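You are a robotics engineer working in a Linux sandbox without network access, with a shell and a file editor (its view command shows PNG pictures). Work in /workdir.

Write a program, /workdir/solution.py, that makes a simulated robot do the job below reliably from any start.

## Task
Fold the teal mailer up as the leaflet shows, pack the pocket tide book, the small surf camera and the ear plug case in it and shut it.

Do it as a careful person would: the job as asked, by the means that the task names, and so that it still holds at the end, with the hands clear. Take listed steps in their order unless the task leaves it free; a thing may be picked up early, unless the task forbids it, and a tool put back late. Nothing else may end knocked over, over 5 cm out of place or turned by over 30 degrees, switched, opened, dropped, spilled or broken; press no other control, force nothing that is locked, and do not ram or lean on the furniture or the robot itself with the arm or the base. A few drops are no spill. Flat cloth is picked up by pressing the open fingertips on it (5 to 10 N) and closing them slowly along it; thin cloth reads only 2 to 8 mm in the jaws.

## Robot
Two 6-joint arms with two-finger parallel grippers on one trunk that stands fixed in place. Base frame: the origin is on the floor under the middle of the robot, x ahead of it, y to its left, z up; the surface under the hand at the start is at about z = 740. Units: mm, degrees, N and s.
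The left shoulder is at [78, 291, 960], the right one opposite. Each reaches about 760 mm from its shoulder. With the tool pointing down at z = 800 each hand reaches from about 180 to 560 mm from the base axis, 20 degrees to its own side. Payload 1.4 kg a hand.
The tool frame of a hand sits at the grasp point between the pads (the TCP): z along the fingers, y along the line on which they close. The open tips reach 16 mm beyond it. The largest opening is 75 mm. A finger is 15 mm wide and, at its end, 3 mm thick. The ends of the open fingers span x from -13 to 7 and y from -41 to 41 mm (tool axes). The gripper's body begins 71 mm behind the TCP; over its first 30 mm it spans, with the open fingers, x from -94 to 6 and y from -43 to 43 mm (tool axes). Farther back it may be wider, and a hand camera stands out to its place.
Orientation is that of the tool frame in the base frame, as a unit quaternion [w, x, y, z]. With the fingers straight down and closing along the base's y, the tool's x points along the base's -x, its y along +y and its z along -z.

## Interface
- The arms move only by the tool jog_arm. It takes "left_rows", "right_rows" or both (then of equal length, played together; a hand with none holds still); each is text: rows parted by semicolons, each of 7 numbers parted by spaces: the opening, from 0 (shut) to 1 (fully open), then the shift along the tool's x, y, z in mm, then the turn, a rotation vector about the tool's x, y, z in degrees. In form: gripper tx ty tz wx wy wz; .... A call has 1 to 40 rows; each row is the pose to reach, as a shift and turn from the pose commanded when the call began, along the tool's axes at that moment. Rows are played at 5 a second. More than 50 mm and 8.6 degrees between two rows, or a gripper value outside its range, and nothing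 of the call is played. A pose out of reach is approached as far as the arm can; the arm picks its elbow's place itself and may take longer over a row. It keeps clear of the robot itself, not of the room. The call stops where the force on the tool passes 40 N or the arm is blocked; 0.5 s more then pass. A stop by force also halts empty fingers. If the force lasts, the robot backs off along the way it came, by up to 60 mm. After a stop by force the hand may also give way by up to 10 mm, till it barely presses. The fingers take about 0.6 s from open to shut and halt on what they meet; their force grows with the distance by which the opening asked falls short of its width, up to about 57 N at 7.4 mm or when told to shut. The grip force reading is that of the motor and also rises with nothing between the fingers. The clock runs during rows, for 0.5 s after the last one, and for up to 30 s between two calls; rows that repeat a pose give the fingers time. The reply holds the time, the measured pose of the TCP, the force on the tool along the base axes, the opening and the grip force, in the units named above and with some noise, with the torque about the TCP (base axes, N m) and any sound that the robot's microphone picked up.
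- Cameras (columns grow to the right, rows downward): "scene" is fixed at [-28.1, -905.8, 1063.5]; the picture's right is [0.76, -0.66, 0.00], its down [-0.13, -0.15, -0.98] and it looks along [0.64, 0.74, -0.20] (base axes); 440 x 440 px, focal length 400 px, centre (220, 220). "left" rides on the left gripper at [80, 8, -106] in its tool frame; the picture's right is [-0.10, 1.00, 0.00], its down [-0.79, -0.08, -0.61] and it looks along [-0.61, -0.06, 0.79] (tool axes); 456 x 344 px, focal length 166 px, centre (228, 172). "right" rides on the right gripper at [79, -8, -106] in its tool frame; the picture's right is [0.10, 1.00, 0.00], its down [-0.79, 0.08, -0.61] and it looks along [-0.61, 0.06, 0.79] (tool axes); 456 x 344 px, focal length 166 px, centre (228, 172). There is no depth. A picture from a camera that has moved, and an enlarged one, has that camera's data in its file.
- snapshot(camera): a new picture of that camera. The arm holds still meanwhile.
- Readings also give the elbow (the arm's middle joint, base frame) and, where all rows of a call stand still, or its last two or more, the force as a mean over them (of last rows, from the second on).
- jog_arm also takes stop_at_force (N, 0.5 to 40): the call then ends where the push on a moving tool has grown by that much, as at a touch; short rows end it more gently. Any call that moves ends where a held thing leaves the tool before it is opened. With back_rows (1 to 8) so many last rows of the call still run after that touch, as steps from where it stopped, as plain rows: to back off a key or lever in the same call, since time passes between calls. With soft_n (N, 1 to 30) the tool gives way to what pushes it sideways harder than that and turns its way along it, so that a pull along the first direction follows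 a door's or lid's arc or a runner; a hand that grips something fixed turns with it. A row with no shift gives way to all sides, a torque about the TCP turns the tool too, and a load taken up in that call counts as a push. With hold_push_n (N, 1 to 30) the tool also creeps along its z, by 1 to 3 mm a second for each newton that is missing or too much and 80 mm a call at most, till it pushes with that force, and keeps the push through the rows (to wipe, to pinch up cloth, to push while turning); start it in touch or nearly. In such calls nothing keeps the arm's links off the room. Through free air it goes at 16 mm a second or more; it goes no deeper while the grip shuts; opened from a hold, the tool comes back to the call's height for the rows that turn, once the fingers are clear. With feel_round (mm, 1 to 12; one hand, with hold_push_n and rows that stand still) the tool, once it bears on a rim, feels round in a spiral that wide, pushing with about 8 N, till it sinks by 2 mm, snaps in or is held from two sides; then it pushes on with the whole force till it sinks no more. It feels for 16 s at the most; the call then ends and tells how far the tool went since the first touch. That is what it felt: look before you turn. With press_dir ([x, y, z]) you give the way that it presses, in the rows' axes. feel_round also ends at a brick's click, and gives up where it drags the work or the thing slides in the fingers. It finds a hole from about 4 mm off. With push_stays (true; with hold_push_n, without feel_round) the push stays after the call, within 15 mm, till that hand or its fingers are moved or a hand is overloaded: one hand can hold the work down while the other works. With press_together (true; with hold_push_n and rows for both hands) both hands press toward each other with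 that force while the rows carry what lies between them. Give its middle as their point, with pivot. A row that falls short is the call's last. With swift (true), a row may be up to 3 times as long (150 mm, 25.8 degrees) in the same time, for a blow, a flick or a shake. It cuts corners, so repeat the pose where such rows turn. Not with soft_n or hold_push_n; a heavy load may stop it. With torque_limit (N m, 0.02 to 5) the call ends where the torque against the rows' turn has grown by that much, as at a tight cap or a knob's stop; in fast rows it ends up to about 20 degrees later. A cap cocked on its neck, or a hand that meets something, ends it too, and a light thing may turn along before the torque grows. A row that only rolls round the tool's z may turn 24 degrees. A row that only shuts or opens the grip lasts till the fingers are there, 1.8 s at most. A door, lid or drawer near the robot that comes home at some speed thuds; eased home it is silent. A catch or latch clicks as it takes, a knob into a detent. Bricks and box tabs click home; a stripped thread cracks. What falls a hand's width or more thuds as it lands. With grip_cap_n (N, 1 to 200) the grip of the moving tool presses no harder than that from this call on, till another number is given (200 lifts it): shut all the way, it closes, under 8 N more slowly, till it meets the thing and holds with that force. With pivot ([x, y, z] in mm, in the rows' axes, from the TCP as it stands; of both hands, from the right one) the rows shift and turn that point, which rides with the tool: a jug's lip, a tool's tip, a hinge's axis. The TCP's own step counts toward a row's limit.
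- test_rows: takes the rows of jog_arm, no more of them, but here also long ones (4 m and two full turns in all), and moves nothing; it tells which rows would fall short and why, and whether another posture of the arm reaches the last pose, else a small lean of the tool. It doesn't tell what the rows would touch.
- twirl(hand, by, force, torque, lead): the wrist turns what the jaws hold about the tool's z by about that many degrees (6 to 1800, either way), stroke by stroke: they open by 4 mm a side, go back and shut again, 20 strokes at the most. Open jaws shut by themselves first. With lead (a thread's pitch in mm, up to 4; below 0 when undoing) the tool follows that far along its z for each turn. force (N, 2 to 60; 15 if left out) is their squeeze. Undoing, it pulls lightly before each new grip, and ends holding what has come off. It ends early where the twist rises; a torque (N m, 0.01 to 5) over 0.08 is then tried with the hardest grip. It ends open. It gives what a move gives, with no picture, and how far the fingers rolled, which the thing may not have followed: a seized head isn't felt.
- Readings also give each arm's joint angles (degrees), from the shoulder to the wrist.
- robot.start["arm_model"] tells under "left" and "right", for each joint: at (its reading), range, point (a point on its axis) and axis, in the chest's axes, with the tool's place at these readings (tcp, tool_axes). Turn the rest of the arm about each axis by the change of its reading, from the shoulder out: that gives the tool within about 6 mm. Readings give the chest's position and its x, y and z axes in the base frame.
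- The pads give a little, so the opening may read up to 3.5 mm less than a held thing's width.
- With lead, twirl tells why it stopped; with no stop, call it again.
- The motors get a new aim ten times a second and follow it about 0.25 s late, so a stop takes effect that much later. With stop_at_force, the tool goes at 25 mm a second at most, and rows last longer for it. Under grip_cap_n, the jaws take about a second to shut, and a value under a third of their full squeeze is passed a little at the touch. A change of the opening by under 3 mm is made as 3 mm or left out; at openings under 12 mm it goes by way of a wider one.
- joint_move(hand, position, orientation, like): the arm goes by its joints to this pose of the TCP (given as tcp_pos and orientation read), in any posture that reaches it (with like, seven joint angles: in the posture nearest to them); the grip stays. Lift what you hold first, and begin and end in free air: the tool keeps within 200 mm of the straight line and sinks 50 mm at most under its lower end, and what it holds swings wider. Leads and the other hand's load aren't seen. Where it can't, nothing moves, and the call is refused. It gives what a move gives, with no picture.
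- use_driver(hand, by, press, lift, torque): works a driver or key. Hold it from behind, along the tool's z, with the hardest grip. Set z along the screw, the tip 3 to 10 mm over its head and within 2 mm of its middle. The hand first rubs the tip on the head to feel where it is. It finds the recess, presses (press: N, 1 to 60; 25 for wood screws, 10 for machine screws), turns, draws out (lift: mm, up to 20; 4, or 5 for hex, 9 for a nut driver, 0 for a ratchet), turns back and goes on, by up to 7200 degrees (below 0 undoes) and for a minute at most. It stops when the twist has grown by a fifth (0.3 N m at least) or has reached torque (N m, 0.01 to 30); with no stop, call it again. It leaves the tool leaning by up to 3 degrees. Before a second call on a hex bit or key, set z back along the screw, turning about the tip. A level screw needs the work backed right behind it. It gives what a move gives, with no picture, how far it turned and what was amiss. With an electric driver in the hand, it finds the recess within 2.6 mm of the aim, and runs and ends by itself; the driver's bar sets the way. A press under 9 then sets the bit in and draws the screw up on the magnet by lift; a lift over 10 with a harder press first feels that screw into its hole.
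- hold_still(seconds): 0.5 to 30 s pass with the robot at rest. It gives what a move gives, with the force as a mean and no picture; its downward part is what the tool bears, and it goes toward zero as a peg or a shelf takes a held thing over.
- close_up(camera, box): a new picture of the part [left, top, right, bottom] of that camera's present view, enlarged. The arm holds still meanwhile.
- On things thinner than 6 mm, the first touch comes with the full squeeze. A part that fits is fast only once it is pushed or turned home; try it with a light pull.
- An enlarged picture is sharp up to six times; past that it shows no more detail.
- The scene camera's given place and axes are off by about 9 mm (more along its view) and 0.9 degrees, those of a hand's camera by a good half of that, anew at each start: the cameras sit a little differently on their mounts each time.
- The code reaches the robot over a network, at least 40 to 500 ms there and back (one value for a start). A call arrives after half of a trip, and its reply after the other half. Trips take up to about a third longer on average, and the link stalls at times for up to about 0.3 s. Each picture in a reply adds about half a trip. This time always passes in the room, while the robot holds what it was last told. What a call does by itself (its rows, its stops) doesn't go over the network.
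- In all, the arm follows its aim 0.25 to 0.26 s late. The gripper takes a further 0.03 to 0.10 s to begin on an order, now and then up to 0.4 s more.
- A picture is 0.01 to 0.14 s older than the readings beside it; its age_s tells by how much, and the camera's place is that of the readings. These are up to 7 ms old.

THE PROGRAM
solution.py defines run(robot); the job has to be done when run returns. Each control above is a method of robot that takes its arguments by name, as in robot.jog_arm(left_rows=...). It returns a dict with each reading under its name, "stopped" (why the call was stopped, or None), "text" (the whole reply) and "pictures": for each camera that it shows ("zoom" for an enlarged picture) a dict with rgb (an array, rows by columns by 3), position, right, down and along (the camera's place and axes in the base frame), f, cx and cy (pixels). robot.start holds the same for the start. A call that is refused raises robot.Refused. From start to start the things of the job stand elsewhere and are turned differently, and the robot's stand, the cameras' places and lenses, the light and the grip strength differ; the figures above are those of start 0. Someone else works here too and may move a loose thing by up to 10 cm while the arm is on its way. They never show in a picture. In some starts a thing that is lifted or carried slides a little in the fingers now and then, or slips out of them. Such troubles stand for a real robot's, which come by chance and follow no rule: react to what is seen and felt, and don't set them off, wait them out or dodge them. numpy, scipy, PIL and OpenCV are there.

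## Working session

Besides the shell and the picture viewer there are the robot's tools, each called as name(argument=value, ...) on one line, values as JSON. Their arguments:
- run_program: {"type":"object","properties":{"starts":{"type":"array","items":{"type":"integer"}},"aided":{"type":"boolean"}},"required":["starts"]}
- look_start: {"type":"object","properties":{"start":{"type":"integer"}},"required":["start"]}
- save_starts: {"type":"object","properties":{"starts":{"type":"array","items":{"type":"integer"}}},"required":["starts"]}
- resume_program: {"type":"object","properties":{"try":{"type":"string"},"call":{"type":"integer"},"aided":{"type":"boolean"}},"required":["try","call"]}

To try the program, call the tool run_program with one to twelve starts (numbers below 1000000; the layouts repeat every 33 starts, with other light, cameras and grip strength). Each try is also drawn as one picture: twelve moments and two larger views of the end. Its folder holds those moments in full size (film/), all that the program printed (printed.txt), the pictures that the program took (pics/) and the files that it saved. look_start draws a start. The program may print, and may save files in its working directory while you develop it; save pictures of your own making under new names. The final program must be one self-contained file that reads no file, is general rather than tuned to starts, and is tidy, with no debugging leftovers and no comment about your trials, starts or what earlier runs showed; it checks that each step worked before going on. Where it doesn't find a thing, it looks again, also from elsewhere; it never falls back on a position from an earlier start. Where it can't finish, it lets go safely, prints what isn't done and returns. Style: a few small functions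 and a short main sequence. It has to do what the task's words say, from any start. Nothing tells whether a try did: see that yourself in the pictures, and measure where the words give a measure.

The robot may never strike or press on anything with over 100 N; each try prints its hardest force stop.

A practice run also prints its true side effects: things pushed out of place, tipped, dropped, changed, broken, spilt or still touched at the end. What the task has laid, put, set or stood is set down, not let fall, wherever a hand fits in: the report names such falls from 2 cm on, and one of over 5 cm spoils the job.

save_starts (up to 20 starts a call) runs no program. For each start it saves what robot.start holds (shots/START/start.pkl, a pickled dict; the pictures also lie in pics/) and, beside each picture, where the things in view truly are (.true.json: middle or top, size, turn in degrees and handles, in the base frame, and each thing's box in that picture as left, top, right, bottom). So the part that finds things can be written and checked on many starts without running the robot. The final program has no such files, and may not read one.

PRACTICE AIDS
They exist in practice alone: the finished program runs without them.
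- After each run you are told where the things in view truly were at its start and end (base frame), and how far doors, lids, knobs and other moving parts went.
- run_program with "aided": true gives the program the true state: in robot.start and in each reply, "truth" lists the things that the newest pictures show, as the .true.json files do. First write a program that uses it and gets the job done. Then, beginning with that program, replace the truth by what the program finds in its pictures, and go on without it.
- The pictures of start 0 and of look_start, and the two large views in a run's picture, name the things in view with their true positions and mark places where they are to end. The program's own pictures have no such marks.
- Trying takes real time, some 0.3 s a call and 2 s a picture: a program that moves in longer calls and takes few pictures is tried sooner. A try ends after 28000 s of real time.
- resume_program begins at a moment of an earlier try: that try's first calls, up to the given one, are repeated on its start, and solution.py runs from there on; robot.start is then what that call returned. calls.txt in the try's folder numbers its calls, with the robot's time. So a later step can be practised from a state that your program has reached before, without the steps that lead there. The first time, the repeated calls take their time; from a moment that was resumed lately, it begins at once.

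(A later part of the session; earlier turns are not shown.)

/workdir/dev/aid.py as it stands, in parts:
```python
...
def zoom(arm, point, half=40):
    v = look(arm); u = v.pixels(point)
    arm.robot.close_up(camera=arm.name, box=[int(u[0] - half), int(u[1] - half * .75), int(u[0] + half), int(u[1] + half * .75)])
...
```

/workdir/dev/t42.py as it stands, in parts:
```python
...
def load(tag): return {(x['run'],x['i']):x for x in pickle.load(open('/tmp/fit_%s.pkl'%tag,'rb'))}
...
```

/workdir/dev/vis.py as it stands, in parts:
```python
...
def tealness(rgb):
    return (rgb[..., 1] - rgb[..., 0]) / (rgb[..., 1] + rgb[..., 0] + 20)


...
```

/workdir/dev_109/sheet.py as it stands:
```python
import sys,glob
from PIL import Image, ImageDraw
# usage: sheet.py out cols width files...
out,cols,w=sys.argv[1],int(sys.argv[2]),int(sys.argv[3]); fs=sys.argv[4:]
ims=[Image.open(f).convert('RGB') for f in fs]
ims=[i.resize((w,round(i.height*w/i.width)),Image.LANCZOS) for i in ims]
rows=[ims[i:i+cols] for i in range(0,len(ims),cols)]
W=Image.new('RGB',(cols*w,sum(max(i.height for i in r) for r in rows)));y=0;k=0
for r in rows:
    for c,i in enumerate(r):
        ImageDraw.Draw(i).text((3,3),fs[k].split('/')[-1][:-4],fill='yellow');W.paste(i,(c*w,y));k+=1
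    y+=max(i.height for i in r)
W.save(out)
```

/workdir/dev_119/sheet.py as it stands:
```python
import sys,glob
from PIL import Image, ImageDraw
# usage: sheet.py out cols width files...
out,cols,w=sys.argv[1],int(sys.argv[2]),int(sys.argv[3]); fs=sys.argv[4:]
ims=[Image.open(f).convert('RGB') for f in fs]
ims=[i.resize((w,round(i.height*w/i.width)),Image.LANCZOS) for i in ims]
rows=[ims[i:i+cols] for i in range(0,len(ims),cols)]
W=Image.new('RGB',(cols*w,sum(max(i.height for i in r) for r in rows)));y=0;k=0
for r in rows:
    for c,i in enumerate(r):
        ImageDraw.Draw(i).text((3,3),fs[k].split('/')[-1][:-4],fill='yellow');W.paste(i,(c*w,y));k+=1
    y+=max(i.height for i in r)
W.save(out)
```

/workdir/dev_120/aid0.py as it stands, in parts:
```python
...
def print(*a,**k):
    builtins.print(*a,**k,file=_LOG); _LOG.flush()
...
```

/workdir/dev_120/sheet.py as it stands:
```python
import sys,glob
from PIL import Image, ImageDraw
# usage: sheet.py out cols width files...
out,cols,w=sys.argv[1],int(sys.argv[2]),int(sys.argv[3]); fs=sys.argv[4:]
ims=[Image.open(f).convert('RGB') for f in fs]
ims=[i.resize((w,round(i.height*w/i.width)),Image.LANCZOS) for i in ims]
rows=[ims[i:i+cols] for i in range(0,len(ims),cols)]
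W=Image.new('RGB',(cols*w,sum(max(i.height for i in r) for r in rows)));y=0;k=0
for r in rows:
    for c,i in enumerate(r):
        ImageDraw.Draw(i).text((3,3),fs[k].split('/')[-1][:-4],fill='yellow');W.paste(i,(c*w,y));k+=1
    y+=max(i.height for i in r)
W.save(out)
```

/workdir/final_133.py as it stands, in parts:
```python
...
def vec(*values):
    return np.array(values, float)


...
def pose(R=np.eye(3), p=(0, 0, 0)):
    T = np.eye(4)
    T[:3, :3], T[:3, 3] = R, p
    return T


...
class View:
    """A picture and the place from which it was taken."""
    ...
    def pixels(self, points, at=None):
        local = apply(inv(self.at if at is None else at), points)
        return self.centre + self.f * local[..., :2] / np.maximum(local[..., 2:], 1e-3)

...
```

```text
truly, at the end (base frame, mm): teal mailer middle [463.0, 104.0, 741.0], turned -94.0 degrees; teal mailer inside top [467.0, 103.0, 743.0], turned -94.0 degrees; small surf camera middle [441.0, 124.0, 755.0], turned 86.0 degrees; teal mailer left wall top middle [470.0, 191.0, 805.0], turned to 89.7 degrees (shut 90.0, open 0.0); teal mailer left front ear middle [439.0, 193.0, 772.0], turned to 89.5 degrees (shut 90.0, open 0.0); teal mailer left outer wall middle [470.0, 194.0, 773.0], turned to 89.6 degrees (shut 90.0, open 0.0); teal mailer left inner wall middle [469.0, 187.0, 774.0], turned to 89.6 degrees (shut 90.0, open 0.0); teal mailer left lid wing middle [470.0, 180.0, 779.0], turned to 95.7 degrees (shut 90.0, open 0.0); teal mailer left back ear middle [499.0, 189.0, 771.0], turned to 89.5 degrees (shut 90.0, open 0.0); teal mailer front wall middle [409.0, 108.0, 773.0], turned to 89.2 degrees (shut 90.0, open 0.0); teal mailer tuck flap middle [412.0, 107.0, 772.0], turned to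 88.3 degrees (shut 90.0, open 0.0); teal mailer lid middle [463.0, 104.0, 802.0], turned to 91.3 degrees (shut 90.0, open 0.0); teal mailer back wall middle [516.0, 100.0, 773.0], turned to 91.2 degrees (shut 90.0, open 0.0); teal mailer right wall top middle [456.0, 16.0, 805.0], turned to 84.6 degrees (shut 90.0, open 0.0); teal mailer right front ear middle [426.0, 19.0, 772.0], turned to 89.5 degrees (shut 90.0, open 0.0); teal mailer right lid wing middle [458.0, 25.0, 779.0], turned to 92.3 degrees (shut 90.0, open 0.0)
truly, parts that move: teal mailer left inner wall turns from 90 (shut) to 0 (open) degrees: 0 at the start, -0.1 to 105.4 on the way, 89.6 at the end; teal mailer left wall top turns from 90 (shut) to 0 (open) degrees: 0 at the start, -0.1 to 98.5 on the way, 89.7 at the end; teal mailer left front ear turns from 90 (shut) to 0 (open) degrees: -0 at the start, -11 to 153.1 on the way, 89.5 at the end; teal mailer left outer wall turns from 90 (shut) to 0 (open) degrees: -0 at the start, -0 to 90.4 on the way, 89.6 at the end; teal mailer right front ear turns from 90 (shut) to 0 (open) degrees: -0 at the start, -11 to 152.7 on the way, 89.5 at the end; teal mailer left back ear turns from 90 (shut) to 0 (open) degrees: 0 at the start, -27.9 to 161.5 on the way, 89.5 at the end; teal mailer front wall turns from 90 (shut) to 0 (open) degrees: -0 at the start, -0 to 141.6 on the way, 89.2 at the end; teal mailer right outer wall turns from 90 (shut) to 0 (open) degrees: -0 at the start, -0 to 90.5 on the way, 89.6 at the end
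Step not achieved at attempt 1: raising the front wall
Step not achieved at attempt 1: shutting the lid
The mailer is folded, packed and shut.

start 320: the program ran to its end; ended at 1433 s after 861 calls; force stops 0; side effects: none; picture: runs/134_start320/film.png
truly, at the start (base frame, mm): teal mailer middle [364.0, 126.0, 741.0], turned 129.0 degrees; pocket tide book middle [276.0, 466.0, 748.0], turned 171.0 degrees; teal mailer inside top [361.0, 123.0, 743.0], turned 129.0 degrees; small surf camera middle [362.0, -322.0, 752.0], turned 63.0 degrees; ear plug case middle [424.0, 378.0, 749.0], turned -74.0 degrees; teal mailer lid middle [232.0, 19.0, 741.0], turned to -0.0 degrees (shut 90.0, open 0.0); teal mailer left lid wing middle [296.0, -61.0, 741.0], turned to 0.0 degrees (shut 90.0, open 0.0); teal mailer back wall middle [297.0, 72.0, 741.0], turned to -0.0 degrees (shut 90.0, open 0.0); teal mailer left back ear middle [368.0, -14.0, 741.0], turned to 0.0 degrees (shut 90.0, open 0.0); teal mailer tuck flap middle [169.0, -31.0, 741.0], turned to -0.0 degrees (shut 90.0, open 0.0); teal mailer right wall top middle [265.0, 248.0, 741.0], turned to 0.0 degrees (shut 90.0, open 0.0); teal mailer right outer wall middle [287.0, 221.0, 741.0], turned to -0.0 degrees (shut 90.0, open 0.0); teal mailer right inner wall middle [244.0, 275.0, 741.0], turned to 0.0 degrees (shut 90.0, open 0.0); teal mailer right front ear middle [359.0, 265.0, 741.0], turned to -0.0 degrees (shut 90.0, open 0.0); teal mailer right lid wing middle [167.0, 99.0, 741.0], turned to 0.0 degrees (shut 90.0, open 0.0); teal mailer right back ear middle [228.0, 160.0, 741.0], turned to 0.0 degrees (shut 90.0, open 0.0)
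truly, at the end (base frame, mm): teal mailer middle [432.0, 111.0, 741.0], turned -93.0 degrees; pocket tide book middle [430.0, 67.0, 751.0], turned 177.0 degrees; teal mailer inside top [436.0, 110.0, 743.0], turned -93.0 degrees; ear plug case middle [458.0, 138.0, 752.0], turned -121.0 degrees; teal mailer left wall top middle [437.0, 198.0, 805.0], turned to 90.4 degrees (shut 90.0, open 0.0); teal mailer left outer wall middle [437.0, 201.0, 773.0], turned to 89.6 degrees (shut 90.0, open 0.0); teal mailer left inner wall middle [437.0, 194.0, 773.0], turned to 89.0 degrees (shut 90.0, open 0.0); teal mailer left lid wing middle [437.0, 186.0, 779.0], turned to 98.9 degrees (shut 90.0, open 0.0); teal mailer front wall middle [378.0, 113.0, 773.0], turned to 89.2 degrees (shut 90.0, open 0.0); teal mailer tuck flap middle [381.0, 113.0, 772.0], turned to 88.3 degrees (shut 90.0, open 0.0); teal mailer lid middle [433.0, 111.0, 802.0], turned to 91.3 degrees (shut 90.0, open 0.0); teal mailer back wall middle [486.0, 108.0, 773.0], turned to 91.1 degrees (shut 90.0, open 0.0); teal mailer right wall top middle [428.0, 23.0, 805.0], turned to 89.8 degrees (shut 90.0, open 0.0); teal mailer right lid wing middle [429.0, 31.0, 779.0], turned to 90.6 degrees (shut 90.0, open 0.0)
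truly, parts that move: teal mailer lid turns from 90 (shut) to 0 (open) degrees: -0 at the start, -13.7 to 91.4 on the way, 91.3 at the end; teal mailer left lid wing turns from 90 (shut) to 0 (open) degrees: 0 at the start, 0 to 167.9 on the way, 98.9 at the end; teal mailer back wall turns from 90 (shut) to 0 (open) degrees: -0 at the start, -0.2 to 156.3 on the way, 91.1 at the end; teal mailer left back ear turns from 90 (shut) to 0 (open) degrees: 0 at the start, -62.7 to 166.8 on the way, 89.5 at the end; teal mailer tuck flap turns from 90 (shut) to 0 (open) degrees: -0 at the start, -0.8 to 136.3 on the way, 88.3 at the end; teal mailer right wall top turns from 90 (shut) to 0 (open) degrees: 0 at the start, -0.2 to 99 on the way, 89.8 at the end; teal mailer right outer wall turns from 90 (shut) to 0 (open) degrees: -0 at the start, -0 to 90.4 on the way, 89.6 at the end; teal mailer right inner wall turns from 90 (shut) to 0 (open) degrees: 0 at the start, -0.2 to 106 on the way, 89.5 at the end
Trouble: the camera was not between the jaws
Step not achieved at attempt 1: packing the camera
The mailer is folded, packed and shut.

start 321: the program ran to its end; ended at 1990 s after 975 calls; force stops 0; side effects: none; picture: runs/134_start321/film.png
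truly, at the start (base frame, mm): teal mailer middle [452.0, -22.0, 741.0], turned 56.0 degrees; pocket tide book middle [552.0, 341.0, 748.0], turned -101.0 degrees; teal mailer inside top [448.0, -20.0, 743.0], turned 56.0 degrees; small surf camera middle [290.0, -381.0, 752.0], turned -108.0 degrees; ear plug case middle [464.0, 215.0, 749.0], turned 91.0 degrees; teal mailer left back ear middle [320.0, -68.0, 741.0], turned to 0.0 degrees (shut 90.0, open 0.0); teal mailer left lid wing middle [254.0, -13.0, 741.0], turned to 0.0 degrees (shut 90.0, open 0.0); teal mailer left wall top middle [364.0, -153.0, 741.0], turned to 0.0 degrees (shut 90.0, open 0.0); teal mailer left inner wall middle [345.0, -181.0, 741.0], turned to 0.0 degrees (shut 90.0, open 0.0); teal mailer left outer wall middle [383.0, -124.0, 741.0], turned to -0.0 degrees (shut 90.0, open 0.0); teal mailer back wall middle [381.0, 25.0, 741.0], turned to -0.0 degrees (shut 90.0, open 0.0); teal mailer lid middle [311.0, 72.0, 741.0], turned to -0.0 degrees (shut 90.0, open 0.0); teal mailer tuck flap middle [245.0, 117.0, 741.0], turned to -0.0 degrees (shut 90.0, open 0.0); teal mailer left front ear middle [459.0, -162.0, 741.0], turned to -0.0 degrees (shut 90.0, open 0.0); teal mailer front wall middle [522.0, -70.0, 741.0], turned to 0.0 degrees (shut 90.0, open 0.0); teal mailer right lid wing middle [368.0, 157.0, 741.0], turned to 0.0 degrees (shut 90.0, open 0.0)
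truly, at the end (base frame, mm): teal mailer middle [442.0, 99.0, 741.0], turned -92.0 degrees; teal mailer inside top [446.0, 99.0, 743.0], turned -92.0 degrees; small surf camera middle [423.0, 124.0, 755.0], turned -92.0 degrees; teal mailer left wall top middle [445.0, 187.0, 805.0], turned to 86.8 degrees (shut 90.0, open 0.0); teal mailer left front ear middle [415.0, 188.0, 772.0], turned to 89.5 degrees (shut 90.0, open 0.0); teal mailer left outer wall middle [446.0, 190.0, 773.0], turned to 89.6 degrees (shut 90.0, open 0.0); teal mailer left inner wall middle [445.0, 183.0, 774.0], turned to 92.5 degrees (shut 90.0, open 0.0); teal mailer left back ear middle [475.0, 186.0, 771.0], turned to 89.5 degrees (shut 90.0, open 0.0); teal mailer front wall middle [388.0, 101.0, 773.0], turned to 89.3 degrees (shut 90.0, open 0.0); teal mailer tuck flap middle [391.0, 101.0, 772.0], turned to 88.2 degrees (shut 90.0, open 0.0); teal mailer lid middle [443.0, 99.0, 802.0], turned to 91.4 degrees (shut 90.0, open 0.0); leaflet middle [626.0, -488.0, 873.0], turned -94.0 degrees; teal mailer back wall middle [496.0, 97.0, 773.0], turned to 91.1 degrees (shut 90.0, open 0.0); teal mailer right wall top middle [439.0, 12.0, 805.0], turned to 79.7 degrees (shut 90.0, open 0.0); teal mailer right lid wing middle [441.0, 22.0, 779.0], turned to 96.1 degrees (shut 90.0, open 0.0); teal mailer right front ear middle [409.0, 13.0, 772.0], turned to 89.5 degrees (shut 90.0, open 0.0)
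truly, parts that move: teal mailer left back ear turns from 90 (shut) to 0 (open) degrees: 0 at the start, -42.4 to 155.2 on the way, 89.5 at the end; teal mailer left lid wing turns from 90 (shut) to 0 (open) degrees: 0 at the start, -0.3 to 164.1 on the way, 97 at the end; teal mailer left wall top turns from 90 (shut) to 0 (open) degrees: 0 at the start, 0 to 98.4 on the way, 86.8 at the end; teal mailer left inner wall turns from 90 (shut) to 0 (open) degrees: 0 at the start, -0.1 to 108.6 on the way, 92.5 at the end; teal mailer left outer wall turns from 90 (shut) to 0 (open) degrees: -0 at the start, -0 to 90.4 on the way, 89.6 at the end; teal mailer back wall turns from 90 (shut) to 0 (open) degrees: -0 at the start, -0.1 to 150.5 on the way, 91.1 at the end; teal mailer lid turns from 90 (shut) to 0 (open) degrees: -0 at the start, -7.2 to 91.4 on the way, 91.4 at the end; teal mailer tuck flap turns from 90 (shut) to 0 (open) degrees: -0 at the start, -0.5 to 131.8 on the way, 88.2 at the end
Trouble: the book was not between the jaws
Step not achieved at attempt 1: setting the book aside
Step not achieved at attempt 1: folding the left ears
Step not achieved at attempt 2: folding the left ears
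Step not achieved at attempt 1: packing the camera
The mailer is folded, packed and shut.

start 322: the program ran to its end; ended at 1525 s after 816 calls; force stops 0; side effects: none; picture: runs/134_start322/film.png
truly, at the start (base frame, mm): teal mailer middle [475.0, 101.0, 741.0], turned 102.0 degrees; pocket tide book middle [485.0, 395.0, 748.0], turned -110.0 degrees; teal mailer inside top [471.0, 100.0, 743.0], turned 102.0 degrees; small surf camera middle [286.0, -301.0, 752.0], turned 168.0 degrees; ear plug case middle [242.0, 368.0, 749.0], turned -18.0 degrees; teal mailer left lid wing middle [329.0, -34.0, 741.0], turned to 0.0 degrees (shut 90.0, open 0.0); teal mailer tuck flap middle [230.0, 50.0, 741.0], turned to -0.0 degrees (shut 90.0, open 0.0); teal mailer lid middle [308.0, 67.0, 741.0], turned to -0.0 degrees (shut 90.0, open 0.0); teal mailer left back ear middle [414.0, -25.0, 741.0], turned to 0.0 degrees (shut 90.0, open 0.0); teal mailer back wall middle [391.0, 83.0, 741.0], turned to -0.0 degrees (shut 90.0, open 0.0); teal mailer right lid wing middle [288.0, 167.0, 741.0], turned to 0.0 degrees (shut 90.0, open 0.0); teal mailer right back ear middle [370.0, 193.0, 741.0], turned to 0.0 degrees (shut 90.0, open 0.0); teal mailer right inner wall middle [436.0, 288.0, 741.0], turned to 0.0 degrees (shut 90.0, open 0.0); teal mailer right wall top middle [443.0, 255.0, 741.0], turned to 0.0 degrees (shut 90.0, open 0.0); teal mailer right outer wall middle [450.0, 221.0, 741.0], turned to -0.0 degrees (shut 90.0, open 0.0); teal mailer left outer wall middle [499.0, -20.0, 741.0], turned to -0.0 degrees (shut 90.0, open 0.0)
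truly, at the end (base frame, mm): teal mailer middle [435.0, 102.0, 741.0], turned -89.0 degrees; teal mailer inside top [439.0, 102.0, 743.0], turned -89.0 degrees; small surf camera middle [414.0, 126.0, 755.0], turned 88.0 degrees; teal mailer left wall top middle [434.0, 190.0, 805.0], turned to 89.2 degrees (shut 90.0, open 0.0); teal mailer left front ear middle [403.0, 189.0, 772.0], turned to 89.5 degrees (shut 90.0, open 0.0); leaflet middle [563.0, -371.0, 873.0], turned -113.0 degrees; teal mailer left outer wall middle [434.0, 193.0, 773.0], turned to 89.6 degrees (shut 90.0, open 0.0); teal mailer left inner wall middle [434.0, 186.0, 774.0], turned to 90.1 degrees (shut 90.0, open 0.0); teal mailer left back ear middle [463.0, 190.0, 771.0], turned to 89.5 degrees (shut 90.0, open 0.0); teal mailer front wall middle [381.0, 101.0, 773.0], turned to 89.2 degrees (shut 90.0, open 0.0); teal mailer tuck flap middle [384.0, 101.0, 772.0], turned to 88.2 degrees (shut 90.0, open 0.0); teal mailer lid middle [436.0, 102.0, 802.0], turned to 91.4 degrees (shut 90.0, open 0.0); teal mailer back wall middle [489.0, 103.0, 773.0], turned to 91.1 degrees (shut 90.0, open 0.0); teal mailer right wall top middle [437.0, 14.0, 805.0], turned to 89.5 degrees (shut 90.0, open 0.0)
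truly, parts that move: teal mailer left lid wing turns from 90 (shut) to 0 (open) degrees: 0 at the start, 0 to 158.6 on the way, 93.4 at the end; teal mailer tuck flap turns from 90 (shut) to 0 (open) degrees: -0 at the start, -1 to 131.5 on the way, 88.2 at the end; teal mailer lid turns from 90 (shut) to 0 (open) degrees: -0 at the start, -9.7 to 91.4 on the way, 91.4 at the end; teal mailer left back ear turns from 90 (shut) to 0 (open) degrees: 0 at the start, -47.9 to 158.2 on the way, 89.5 at the end; teal mailer back wall turns from 90 (shut) to 0 (open) degrees: -0 at the start, -0.1 to 151.9 on the way, 91.1 at the end; teal mailer right lid wing turns from 90 (shut) to 0 (open) degrees: 0 at the start, -0.3 to 153.2 on the way, 91 at the end; teal mailer right back ear turns from 90 (shut) to 0 (open) degrees: 0 at the start, -47.9 to 151.8 on the way, 89.5 at the end; teal mailer right inner wall turns from 90 (shut) to 0 (open) degrees: 0 at the start, 0 to 108.7 on the way, 89.9 at the end
The mailer is folded, packed and shut.
```

```bash
cd /workdir; cat dev/survey.py; ls runs/134_start318/pics | head -30; head -30 runs/134_start318/calls.txt | cut -c1-100
```

```text
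# ---------------------------------------------------------------- surveying

def slanted(side, lean, pitch=0, roll=0):
    """Fingers down, leaning in from the arm's own side, tipped forward by pitch and rolled."""
    return turn(-side * lean * X) @ turn(-pitch * Y) @ turn(-side * roll * Z) @ FLIP


def park(arm):
    T = pose(slanted(arm.side, 0, 5), (270, 380 * arm.side, 975))
    if np.abs(arm.aim - T).max() > 0.1:
        arm.jump(T, 0.5)


def overview(arm, tries=0):
    """Three pictures that show all of the table on the arm's side; each further try looks from elsewhere."""
    views, y = [], (310, 255, 350)[tries % 3] * arm.side
    for pitch, x, z in ((-12, 290, 920), (20, 440, 1000)):
        arm.jump(pose(slanted(arm.side, 0, pitch), (x, y, z)))
        views.append(look(arm))
    park(arm)
    arm.wait(0.7)
    return views + [look(arm)]


def viewpoint(arm, mailer, height=0):
    """A pose from which the camera looks down on the mailer, at a point this high above its floor."""
    R = turn(-35 * arm.side * Z) @ slanted(arm.side, 0, 14 + height / 7)
    x, y = np.clip((mailer["x"], mailer["y"]), (300, -150), (560, 300))
    return pose(R, (x - 55, y + 37 * arm.side, TABLE + 268))


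def side_point(arm, mailer):
    """A pose from which the camera looks at the mailer from the side, low over the table."""
    R = turn(24 * arm.side * Z) @ slanted(arm.side, 70, 0, 90)
    return pose(R, (mailer["x"] - 5, mailer["y"] + 190 * arm.side, TABLE + 130))


def calibration_views(arm, mailer):
    """Look at the flat blank from many postures."""
    middle = np.clip(apply(mailer.frame, (0, 60, 0)), (360, -40, 0), (470, 120, 999))
    poses = [pose(slanted(arm.side, *slant), middle + vec(*shift) * (1, arm.side, 1)) for *slant, shift in (
        (0, 0, 0, (-90, 60, 180)), (25, 20, 0, (-40, 0, 130)), (0, 25, 50, (-20, 70, 150)), (15, 0, 100, (0, 40, 140)),
        (50, 0, 85, (20, 20, 130)), (40, -10, 40, (-40, 60, 110)), (65, 15, 0, (-50, 90, 100)), (35, 0, -25, (-70, 10, 130)))]
    views, zooms = [], []
    arm.move((arm.aim, 75), rest=3)
    for T in poses + [viewpoint(arm, Mailer(*middle[:2], 0))]:
        arm.jump(T)
        zooms.append(arm.robot.close_up(camera=arm.name, box=[150, 102, 306, 220])["pictures"]["zoom"])
        views.append(look(arm))
    park(arm)
    sight_fingers(arm, zooms)
    return views


def wood_colour(views):
    """The colour of the bare table."""
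    rgb = np.stack([table_map(views, lambda rgb: rgb[..., channel], TABLE, 8)[35:60, 20:160] for channel in range(3)], -1)
    return np.median(rgb[tealness(rgb) < -0.03], 0)


def is_wood(rgb, wood):
    red, green, blue = np.moveaxis(rgb / wood, -1, 0)
    return (red > 0.68) & (np.abs(green - red) < 0.2) & (blue < red + 0.35)


def table_edge(views, wood):
    """How far ahead the table begins."""
    bare = table_map(views, lambda rgb: np.where(tealness(rgb) > 0.08, 0, is_wood(rgb, wood) - 0.5), TABLE, 4)[:75]
    return 104 + 4 * np.cumsum(bare[:, 110:290].sum(1)).argmin()


def survey(arms, tries):
    """Find the flat blank and the table's edge, and calibrate both arms."""
    for arm in arms:
        arm.stated = arm.lens = inv(arm.sensed) @ camera_pose(arm.robot.start["pictures"][arm.name])
        park(arm)
    wide = [view for arm in arms for view in overview(arm, tries)]
    mailer = find_blank(wide)
    if mailer is None:
        raise Trouble("the mailer is not in sight")
    views = [view for arm in arms for view in calibration_views(arm, mailer)]
    for _ in range(2):
        placed = [view for view in views if place_camera(view, mailer)]
        mailer = calibrate(arms, placed, mailer)
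        for view in views + wide:
            view.at = view.arm.camera(view.q)
    if min(sum(view.arm is arm for view in placed) for arm in arms) < 6:
        raise Trouble("the mailer did not show clearly")
    return mailer, wide
000_left.json
000_left.png
000_right.json
000_right.png
000_scene.json
000_scene.png
008_left.json
008_left.png
011_left.json
011_left.png
016_left.json
016_left.png
020_right.json
020_right.png
023_right.json
023_right.png
028_right.json
028_right.png
033_zoom.json
033_zoom.png
034_left.json
034_left.png
037_zoom.json
037_zoom.png
038_left.json
038_left.png
042_zoom.json
042_zoom.png
043_left.json
043_left.png
1 1.3 s joint_move
2 2.4 s hold_still
3 3.5 s joint_move
4 4.6 s hold_still
5 5.6 s joint_move
6 7.4 s hold_still
7 7.7 s snapshot
8 8.8 s joint_move
9 10.5 s hold_still
10 10.6 s snapshot
11 11.8 s joint_move
12 12.9 s hold_still
13 14.2 s hold_still
14 14.2 s snapshot
15 15.3 s joint_move
16 17.1 s hold_still
17 17.2 s snapshot
18 18.3 s joint_move
19 20.1 s hold_still
20 20.2 s snapshot
21 21.4 s joint_move
22 22.4 s hold_still
23 23.7 s hold_still
24 23.8 s snapshot
25 25.4 s jog_arm
26 26.7 s joint_move
27 28.5 s hold_still
28 28.5 s close_up
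29 28.7 s snapshot
30 29.8 s joint_move
```

```bash
cd /workdir; grep -n -B32 -A32 "does not show its fingers" dev/vis.py; python3 dev/sheet.py v/a.png 5 250 $(ls runs/134_start318/pics/*_zoom.png | head -9) runs/134_start318/pics/034_left.png $(ls runs/134_start317/pics/*_zoom.png | head -5)
```

```text
32-    """What a hand's camera sees, with the hand itself blanked out."""
33-    if part == WHOLE:
34-        reply = arm.robot.snapshot(camera=arm.name)
35-    else:
36-        reply = arm.robot.close_up(camera=arm.name, box=list(part))
37-    picture = reply["pictures"][arm.name if part == WHOLE else "zoom"]
38-    q = inverse(arm.side, camera_pose(picture) @ inv(arm.stated))
39-    view = View(picture, arm.camera(q))
40-    view.arm, view.q = arm, q
41-    finger = vec((8, -3, 3), (-6, -3, 3), (8, 6, 3), (-6, 6, 3), (10, -3, -78), (-95, -3, -78), (10, 28, -78), (10, 20, -50))
42-    palm = [(x, y, -75) for x, y in ((12, -64), (12, 64), (-400, -300), (-400, 300))]
43-    for shape in (palm, *[(finger + Y * arm.width / 2) * (1, side, 1) for side in (1, -1)]):
44-        cv2.fillConvexPoly(view.rgb, cv2.convexHull(view.pixels(shape, arm.lens).astype(np.int32)), (np.nan,) * 3)
45-    return view if keep(view, reply) else view
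46-
47-
48-def tealness(rgb):
49-    return (rgb[..., 1] - rgb[..., 0]) / (rgb[..., 1] + rgb[..., 0] + 20)
50-
51-
52-def sight_fingers(arm, zooms):
53-    """Set the camera's place on the hand by where the ends of the open fingers show in enlarged pictures."""
54-    view = View(zooms[0], arm.stated)
55-    light = cv2.GaussianBlur(np.max([np.asarray(zoom["rgb"], np.float32).max(2) for zoom in zooms], 0), (0, 0), 1)
56-    labels = cv2.connectedComponents((light < 0.6 * np.percentile(light, 5) + 0.4 * np.median(light)).astype(np.uint8))[1]
57-    ends, found = vec((4.5, -38.4, 0), (4.5, 38.4, 0)), []
58-    for half in np.array_split(labels[-1], 2):
59-        rows, columns = np.nonzero(labels == np.bincount(half[half > 0], minlength=1).argmax())
60-        found.append((columns[rows <= rows.min() + 1].mean(), rows.min()))
61-    fit = least_squares(lambda shift: (view.pixels(ends + shift) - found).ravel(), np.zeros(3))
62-    note("sight", fit.x, fit.fun)
63-    if np.linalg.norm(fit.x) > 26 or np.abs(fit.fun).max() > 5:
64:        raise Trouble(f"the {arm.name} camera does not show its fingers")
65-    arm.lens = pose(p=-fit.x) @ arm.stated
66-
67-
68-def depth(eye, points, mailer):
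69-    """How far behind each point the line of sight through it first meets the mailer."""
70-    first = np.full(len(points), np.inf)
71-    for name, T in mailer.poses().items():
72-        shape, start, ends = PANELS[name][3], apply(inv(T), eye), apply(inv(T), points)
73-        share = (BOARD / 2 * (1 + np.sign(start[2])) - start[2]) / (ends[:, 2] - start[2] + 1e-9)
74-        at = start[:2] + share[:, None] * (ends[:, :2] - start[:2])
75-        sides = np.roll(shape, -1, 0)[:, :2] - shape[:, :2]
76-        cross = sides[:, 0] * (at[:, None, 1] - shape[:, 1]) - sides[:, 1] * (at[:, None, 0] - shape[:, 0])
77-        first = np.where((share > 0) & (np.all(cross >= 0, 1) | np.all(cross <= 0, 1)), np.minimum(first, share), first)
78-    return (first - 1) * np.linalg.norm(points - eye, axis=1)
79-
80-
81-def trace(view, mailer, span):
82-    """Match the panels' edges to borders of teal at most span pixels off.
83-
84-    For each rim point: its place on the face in view, the border's pixel and normal, and the evidence (-1 to 1)."""
85-    eye = view.at[:3, 3]
86-    points, above = rim(mailer, np.array([RIM, RIM + Z]))
87-    face = RIM + np.sign(np.sum((above - points) * (eye - points), 1))[:, None] * Z * BOARD / 2
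88-    pixels, along, within = view.pixels(rim(mailer, np.array([face, face + np.cross(RIM_OUT, Z), face - 4 * RIM_OUT])))
89-    normals = (along - pixels)[:, ::-1] * (1, -1)
90-    normals *= (np.sign(np.sum(normals * (pixels - within), 1)) / (np.linalg.norm(normals, axis=1) + 1e-9))[:, None]
91-    width = max(int(span * 0.7), 4)
92-    steps = np.arange(-2 * span - width, 2 * span + width) / 2 + 0.25
93-    colours = view.colours(pixels[:, None] + steps[:, None] * normals[:, None])
94-    either_side = np.concatenate(rim(mailer, np.array([face - RIM_OUT, face + 5 * RIM_OUT])))
95-    before, beyond = depth(eye, either_side, mailer).reshape(2, -1)
96-    seen = ~np.isnan(colours).any((1, 2)) & (before > -3) & (beyond > 8)
```

View /workdir/v/a.png

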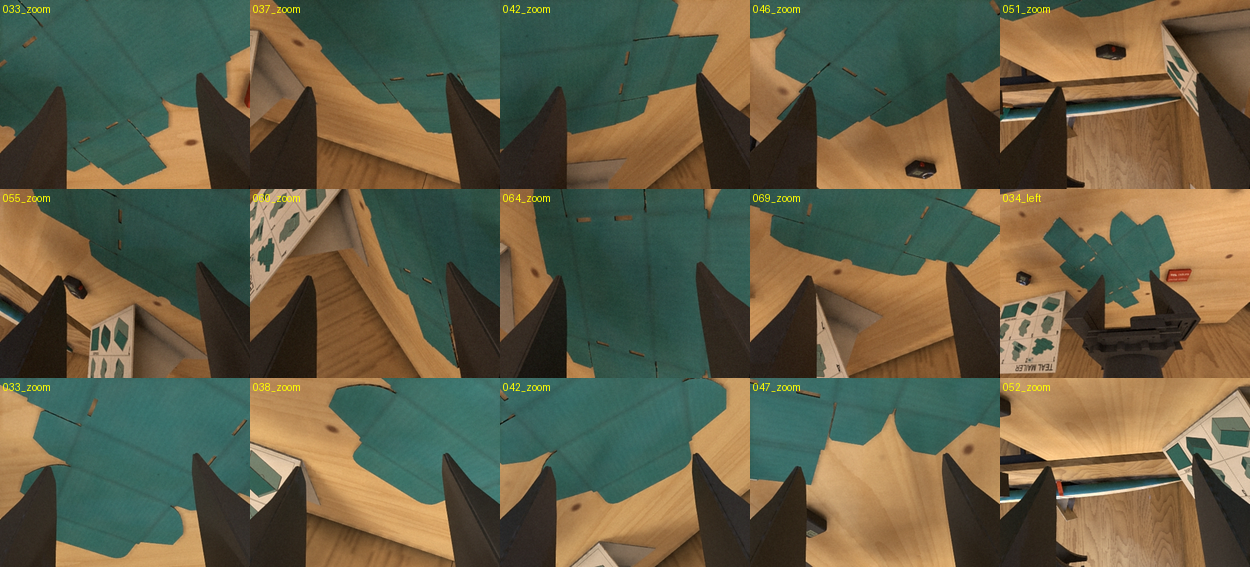

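```bash
cd /workdir/dev; cat > t44.py <<'E'
import sys,glob,os,json,numpy as np,cv2
sys.path.insert(0,'/workdir')
import importlib.util
sp=importlib.util.spec_from_file_location('S','/workdir/final_133.py'); S=importlib.util.module_from_spec(sp); sp.loader.exec_module(S)
from scipy.optimize import least_squares
def pic(f):
    j=json.load(open(f[:-3]+'json')); j['rgb']=cv2.imread(f)[...,::-1]; return j
print(json.load(open('/workdir/runs/134_start318/pics/033_zoom.json')))
print(json.load(open('/workdir/runs/134_start318/pics/000_left.json')))
E
python3 t44.py; grep -h "^sight" ../runs/1[23]*/log.txt | head -70 | cut -c1-80 | column -c 200; sed -n 1,31p vis.py
```

```text
{'position': [299.2, 151.9, 1045.1], 'right': [0.1048, 0.9944, -0.0134], 'down': [0.7839, -0.0744, 0.6165], 'along': [0.612, -0.0751, -0.7872], 'f': 482.5, 'cx': 228.0, 'cy': 204.1, 'age_s': 0.046}
{'position': [213.4, 169.3, 1121.2], 'right': [0.0995, 0.995, 0.0044], 'down': [0.7809, -0.0808, 0.6195], 'along': [0.6168, -0.0582, -0.785], 'f': 165.5, 'cx': 228.0, 'cy': 172.0, 'age_s': 0.021}
# ---------------------------------------------------------------- seeing

WHOLE, UPPER = (0, 0, 456, 344), (114, 0, 342, 172)     # parts of a hand camera's view; the upper is free of the hand


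def camera_pose(picture):
    return pose(np.array([picture["right"], picture["down"], picture["along"]]).T, picture["position"])


class View:
    """A picture and the place from which it was taken."""

    def __init__(self, picture, at):
        self.rgb = np.array(picture["rgb"], np.float32)
        self.f, self.centre, self.at = picture["f"], vec(picture["cx"], picture["cy"]) - 0.5, at

    def pixels(self, points, at=None):
        local = apply(inv(self.at if at is None else at), points)
        return self.centre + self.f * local[..., :2] / np.maximum(local[..., 2:], 1e-3)

    def colours(self, pixels):
        """Colours at a 2-D array of pixels; NaN outside of the picture and on the hand."""
        pixels = np.clip(pixels, -9, 9999).astype(np.float32)
        return cv2.remap(self.rgb, pixels[..., 0], pixels[..., 1], cv2.INTER_LINEAR, borderValue=(np.nan,) * 3)

    def on_plane(self, pixel, z):
        ray = self.at[:3, :3] @ vec(*(pixel - self.centre) / self.f, 1)
        return self.at[:3, 3] + ray * (z - self.at[2, 3]) / ray[2]


def look(arm, part=WHOLE):bash: column: command not found
```

```bash
cd /workdir/dev; cat > t44.py <<'E'
import sys,glob,os,json,numpy as np,cv2
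import importlib.util
sp=importlib.util.spec_from_file_location('S','/workdir/final_133.py'); S=importlib.util.module_from_spec(sp); sp.loader.exec_module(S)
from scipy.optimize import least_squares
np.set_printoptions(precision=1,suppress=True,linewidth=200)
def pic(f):
    j=json.load(open(f[:-3]+'json')); j['rgb']=cv2.imread(f)[...,::-1]; return j
def stated(side):
    s=1 if side=='left' else -1
    R=np.array([[-0.10*s,1,0],[-0.79,-0.08*s,-0.61],[-0.61,-0.06*s,0.79]]).T
    u,_,v=np.linalg.svd(R); return S.pose(u@v,(80,8*s,-106))
def sets(d):
    fs=sorted(glob.glob(d+'/pics/*_zoom.png'),key=lambda f:int(os.path.basename(f).split('_')[0]))
    return {'left':fs[:9],'right':fs[9:18]}
def sight(zooms,st):
    view=S.View(zooms[0],st)
    light = cv2.GaussianBlur(np.max([np.asarray(zoom["rgb"], np.float32).max(2) for zoom in zooms], 0), (0, 0), 1)
    dark=(light < 0.6 * np.percentile(light, 5) + 0.4 * np.median(light)).astype(np.uint8)
    labels = cv2.connectedComponents(dark)[1]
    ends, found = S.vec((4.5, -38.4, 0), (4.5, 38.4, 0)), []
    for half in np.array_split(labels[-1], 2):
        rows, columns = np.nonzero(labels == np.bincount(half[half > 0], minlength=1).argmax())
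        found.append((columns[rows <= rows.min() + 1].mean(), rows.min()))
    fit = least_squares(lambda shift: (view.pixels(ends + shift) - found).ravel(), np.zeros(3))
    return fit,np.array(found),light,dark
if __name__=='__main__':
  for d in sorted(glob.glob('/workdir/runs/13[1-4]_start*')):
    out=d.split('/')[-1]
    for side,fs in sets(d).items():
        if '318' in d and side=='right': continue
        fit,found,light,dark=sight([pic(f) for f in fs],stated(side))
        out+='  %s |%.0f| r%.1f'%(fit.x,np.linalg.norm(fit.x),fit.fun[1])
        if '318' in d: cv2.imwrite('/workdir/v/a.png',np.hstack([light,dark*255.])); out+=str(found.ravel())
    print(out)
E
python3 t44.py
```

```text
131_start200  [7.4 9.  7.5] |14| r-0.3  [10.4 -2.6  8.4] |14| r0.5
131_start202  [-3.1  0.1 13.2] |14| r0.4  [ 9.  -8.4 13.8] |18| r-0.1
131_start204  [7.6 1.1 7.9] |11| r-0.4  [ 3.6 -0.6 15.1] |16| r0.0
131_start205  [2.8 3.2 7.9] |9| r1.2  [ 7.7 -0.7 18.7] |20| r-1.7
131_start207  [ 6.2 -6.1 11.9] |15| r-0.7  [ 0.3  2.  12.6] |13| r0.3
131_start208  [12.1 -2.   3.7] |13| r-4.3  [ 5.6 -3.4 14.6] |16| r-1.2
131_start209  [ 4.5  7.8 12.1] |15| r0.7  [11.4  2.7  7.7] |14| r0.5
131_start210  [ 3.6 -2.5  8.6] |10| r-0.9  [ 6.9 -2.1  4.9] |9| r0.8
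131_start212  [ 1.7 -0.  18.1] |18| r0.2  [ 5.2 -2.8 10.8] |12| r-0.8
131_start213  [9.3 3.2 0.6] |10| r1.2  [12.9 -4.5  8.6] |16| r-0.7
131_start214  [ 0.2  3.5 18.8] |19| r1.0  [-0.9 -4.  17.1] |18| r0.0
131_start215  [-3.4 -0.9 10.2] |11| r-0.6  [ 1.6  1.2 18.7] |19| r0.4
132_start216  [ 6.6  4.2 10.7] |13| r0.5  [3.7 0.8 7.3] |8| r-0.7
132_start217  [10.1 -2.8  9.4] |14| r1.3  [7.6 4.6 9.3] |13| r0.5
132_start218  [ 3.6  0.4 21.5] |22| r-0.3  [11.3 -4.8 12.5] |18| r0.6
132_start219  [-0.1 -3.4 23.2] |23| r-0.7  [ 8.9 -5.7  0.4] |11| r-0.2
132_start220  [5.4 1.2 8.9] |10| r0.4  [ 7.2 -3.7  6.2] |10| r1.8
132_start227  [ 1.3  0.3 22.3] |22| r-0.0  [-0.8  3.  10.9] |11| r-0.1
132_start228  [ 0.7  2.4 22.3] |22| r-1.1  [ 0.4 -0.7 16.7] |17| r-0.1
132_start230  [ 1.5  1.7 19.3] |19| r-0.9  [-1.   1.4 17.7] |18| r0.1
132_start231  [-0.5  1.3 21.3] |21| r0.4  [ 0.9  4.3 12.1] |13| r0.3
132_start232  [ 1.3  6.5 20. ] |21| r1.1  [ 0.6  1.7 13.4] |14| r-0.2
132_start234  [ 6.8  1.  17. ] |18| r1.2  [ 1.  -3.4 10.9] |11| r-0.4
132_start236  [ 6.8 -2.4 12.2] |14| r0.9  [ 5.3  3.9 13.8] |15| r0.4
133_start300  [6.4 3.8 9.2] |12| r-0.0  [ 0.2 -0.1 13.5] |14| r-0.7
133_start301  [ 4.6 -2.  17.9] |19| r-0.1  [ 1.8  0.8 21.9] |22| r-0.5
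133_start302  [4.  6.8 7.3] |11| r-0.2  [ 3.5  0.4 17.8] |18| r0.2
133_start303  [ 0.5 -2.6 14.8] |15| r1.1  [ 4.  -5.6 12.7] |14| r0.4
133_start304  [ 1.6  3.  12.7] |13| r1.4  [ 0.2  2.2 16.9] |17| r-0.0
133_start305  [ 5.1  3.8 14.9] |16| r0.1  [-1.  -8.7 19. ] |21| r-0.5
133_start306  [-3.7  3.8 22.3] |23| r0.6  [-1.2 -0.3 13.5] |14| r0.5
133_start307  [ 1.9  2.9 11.1] |12| r0.4  [ 4.4 -0.3 14.4] |15| r-0.1
133_start308  [-2.7  0.9 15.7] |16| r-1.7  [ 7.6  2.4 10.9] |13| r1.0
133_start309  [6.1 0.4 9.8] |12| r-0.6  [ 3.2 -5.6 19. ] |20| r1.2
133_start310  [-0.4 -4.3 12.8] |13| r2.1  [-0.6  4.2 14.6] |15| r-0.0
133_start311  [11.2 -1.9 12.5] |17| r-0.2  [8.6 3.  8.5] |12| r0.3
134_start312  [-0.9 -1.8 16. ] |16| r0.5  [-3.5  3.6 13. ] |14| r0.2
134_start313  [-3.1  3.4 18.8] |19| r-0.8  [ 5.2  2.1 12. ] |13| r0.3
134_start314  [ 9.3 -1.3  0.6] |9| r-0.4  [12.1  3.5 11.7] |17| r-0.9
134_start315  [-1.   6.6 17.4] |19| r-0.0  [ 7.2 -2.4 13.1] |15| r-0.4
134_start316  [ 7.5 -4.1  9.7] |13| r1.0  [ 1.7  2.4 13.5] |14| r-0.3
134_start317  [ 5.2 -1.1 10.8] |12| r-0.3  [ 1.6 -0.8  5.5] |6| r-0.1
134_start318  [11.3  3.1 21.9] |25| r-35.1[106.4 157.  362.6  64. ]
134_start319  [-1.9 -3.8 15.8] |16| r1.4  [-2.1 -4.2 18.5] |19| r0.2
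134_start320  [9.6 1.8 5.5] |11| r1.0  [ 1.7  3.9 14.6] |15| r-0.7
134_start321  [-0.5  5.   7.1] |9| r0.9  [ 3.3  0.3 17.3] |18| r-0.3
134_start322  [ 6.2  5.  17.9] |20| r0.2  [ 7.7 -1.  13.2] |15| r-0.4[ WARN:0@9.968] global loadsave.cpp:1063 imwrite_ Unsupported depth image for selected encoder is fallbacked to CV_8U.
```

View /workdir/v/a.png

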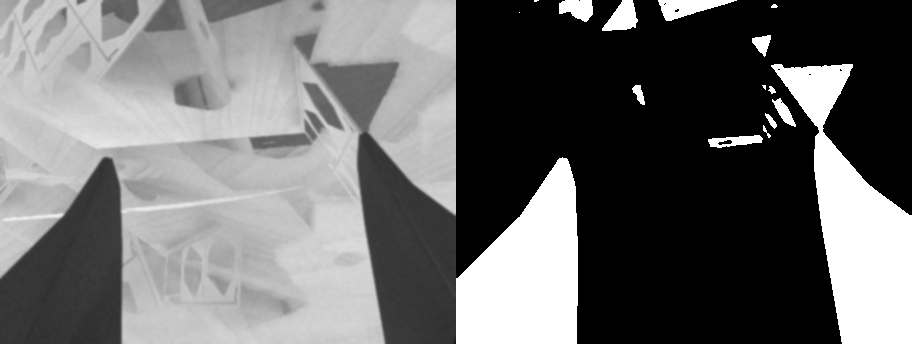

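```bash
cd /workdir/dev; cat > t45.py <<'E'
from t44 import *
def sight2(zooms,st,k):
    view=S.View(zooms[0],st)
    pictures = np.array([cv2.GaussianBlur(np.asarray(zoom["rgb"], np.float32), (0, 0), 1) for zoom in zooms])
    light, teal = pictures.max((0, 3)), S.tealness(pictures).max(0)
    dark=((light < 0.6 * np.percentile(light, 5) + 0.4 * np.median(light))&(teal<k)).astype(np.uint8)
    labels = cv2.connectedComponents(dark)[1]
    ends, found = S.vec((4.5, -38.4, 0), (4.5, 38.4, 0)), []
    for half in np.array_split(labels[-1], 2):
        rows, columns = np.nonzero(labels == np.bincount(half[half > 0], minlength=1).argmax())
        found.append((columns[rows <= rows.min() + 1].mean(), rows.min()))
    fit = least_squares(lambda shift: (view.pixels(ends + shift) - found).ravel(), np.zeros(3))
    core=cv2.erode(dark,np.ones((9,9)))>0; core[:230]=False
    return fit,np.array(found),np.percentile(teal[core],[50,99.5]),np.percentile(teal[teal>k],30)
D={0.12:[],0.16:[],0.2:[]}
for d in sorted(glob.glob('/workdir/runs/13[1-4]_start*')):
    for side,fs in sets(d).items():
        if '318' in d and side=='right': continue
        z=[pic(f) for f in fs]; f0=sight(z,stated(side))[0]
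        for k in D:
            f1,fo,t,tt=sight2(z,stated(side),k)
            if abs(f0.fun[1])>3: print(d[-12:],side,k,f0.x,'->',f1.x,f1.fun[1].round(1))
            else: D[k].append((*(f1.x-f0.x),f1.fun[1],f0.fun[1],*t*100,tt*100))
for k,v in D.items():
    v=np.array(v); print(k,'mean',v.mean(0),'sd',v.std(0),'\n   min',v.min(0),'max',v.max(0))
E
python3 t45.py; cd ..; for f in runs/13[12]_*/log.txt; do grep -m3 -h " see .*fr[0-9]*/[0-9]* ba[0-9/]*$" $f | sed 's/.*) //' | tr '\n' ';'; echo; done | tr '\n' '|'
```

```text
131_start208 left 0.12 [12.1 -2.   3.7] -> [ 6.6 -5.1  9.7] 1.9
131_start208 left 0.16 [12.1 -2.   3.7] -> [ 6.5 -5.1  9.8] 1.9
131_start208 left 0.2 [12.1 -2.   3.7] -> [ 6.8 -5.   9.7] 1.4
134_start318 left 0.12 [11.3  3.1 21.9] -> [ 2.1  2.6 17.4] -1.3
134_start318 left 0.16 [11.3  3.1 21.9] -> [ 2.3  2.6 17.5] -1.3
134_start318 left 0.2 [11.3  3.1 21.9] -> [ 2.4  2.5 17.7] -1.8
0.12 mean [-0.1 -0.   0.1  0.2  0.1 -6.1 -0.3 23.9] sd [0.2 0.1 0.3 0.8 0.7 1.7 3.5 1.3] 
   min [ -0.7  -0.9  -2.3  -1.7  -1.7 -11.   -7.3  20.1] max [ 1.3  0.2  0.6  2.6  2.1 -0.4  8.4 28.4]
0.16 mean [-0.  -0.   0.   0.1  0.1 -6.1 -0.3 23.9] sd [0.2 0.1 0.3 0.8 0.7 1.7 3.5 1.3] 
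   min [ -0.3  -0.8  -2.3  -1.7  -1.7 -11.   -7.3  20.2] max [ 1.5  0.1  0.4  2.2  2.1 -0.4  8.3 28.4]
0.2 mean [ 0.  -0.   0.   0.1  0.1 -6.1 -0.3 24. ] sd [0.2 0.1 0.3 0.8 0.7 1.7 3.5 1.2] 
   min [ -0.2  -0.8  -2.2  -1.7  -1.7 -11.   -7.3  20.9] max [ 1.4  0.1  0.3  2.2  2.1 -0.4  8.3 28.4]
fr85/84 ba82/83;Lfe94/92 Lbe96/95 fr86/84 ba90/89;Rfe89/95 Rbe93/93 fr86/85 ba90/90;|fr44/44 ba79/79;fr84/88 ba78/78;Lfe92/91 Lbe94/94 fr85/83 ba87/87;|fr83/84 ba85/85;Lfe92/97 Lbe98/97 fr83/82 ba91/92;Rfe90/90 Rbe91/91 fr84/82 ba89/89;|fr84/83 ba82/82;Lfe93/84 Lbe92/92 fr84/83 ba88/88;Lfe95/94 Lbe92/92 fr84/84 ba87/87;|fr85/83 ba84/84;Lfe92/91 Lbe103/102 fr85/84 ba90/90;Rfe91/91 Rbe93/93 fr85/84 ba91/90;|fr84/83 ba85/85;Lfe90/94 Lbe103/103 fr84/83 ba88/88;Rfe89/89 Rbe91/91 fr84/84 ba88/88;|fr84/80 ba82/83;fr87/85 ba79/80;Lfe92/92 Lbe96/96 fr87/86 ba89/89;|fr84/83 ba84/84;Lfe92/91 Lbe99/99 fr84/83 ba90/90;Rfe90/91 Rbe92/92 fr84/84 ba90/90;|fr84/83 ba82/83;Lfe91/89 Lbe95/95 fr84/83 ba88/87;Rfe89/95 Rbe91/91 fr84/84 ba88/88;|fr82/76 ba80/84;fr87/71 ba77/81;fr88/72 ba75/80;|fr83/82 ba82/83;Lfe90/88 Lbe96/95 fr83/85 ba87/86;Rfe93/93 Rbe89/89 fr84/83 ba87/87;|fr85/83 ba82/83;Lfe93/93 Lbe92/93 fr85/83 ba88/88;Rfe92/93 Rbe92/92 fr85/84 ba88/88;|fr82/81 ba82/82;Lfe94/93 Lbe96/96 fr82/82 ba91/90;Rfe92/92 Rbe91/91 fr83/82 ba91/90;|fr83/82 ba81/81;Lfe95/99 Lbe92/92 fr83/81 ba88/88;Rfe90/91 Rbe93/92 fr83/82 ba89/88;|fr83/81 ba82/82;Lfe90/89 Lbe100/100 fr83/82 ba89/88;Rfe89/90 Rbe93/92 fr83/82 ba90/89;|fr84/83 ba84/86;Lfe94/98 Lbe94/94 fr84/88 ba91/90;Rfe90/94 Rbe90/89 fr84/83 ba91/90;|fr83/82 ba82/82;Lfe92/91 Lbe96/96 fr84/83 ba87/87;Rfe89/94 Rbe93/93 fr84/83 ba88/87;|fr84/83 ba83/83;Lfe94/87 Lbe97/96 fr84/83 ba91/90;Rfe1/1 Rbe-27/-28 fr84/83 ba90/90;|fr83/82 ba81/81;Lfe93/88 Lbe93/92 fr83/82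 ba88/88;Rfe91/93 Rbe92/92 fr83/83 ba89/88;|fr84/83 ba81/81;Lfe92/97 Lbe90/90 fr84/85 ba88/88;Rfe92/92 Rbe94/93 fr85/84 ba89/88;|fr80/80 ba79/80;fr84/83 ba79/79;Lfe94/80 Lbe94/94 fr84/83 ba87/87;|fr85/83 ba82/82;Lfe92/88 Lbe96/95 fr85/84 ba87/87;Rfe91/92 Rbe91/91 fr85/84 ba88/87;|fr84/83 ba82/82;Lfe94/98 Lbe94/94 fr84/87 ba89/88;Rfe92/97 Rbe92/91 fr84/83 ba89/88;|fr84/84 ba83/83;Lfe96/100 Lbe90/90 fr84/83 ba90/90;Rfe95/95 Rbe92/92 fr85/84 ba91/90;|
```

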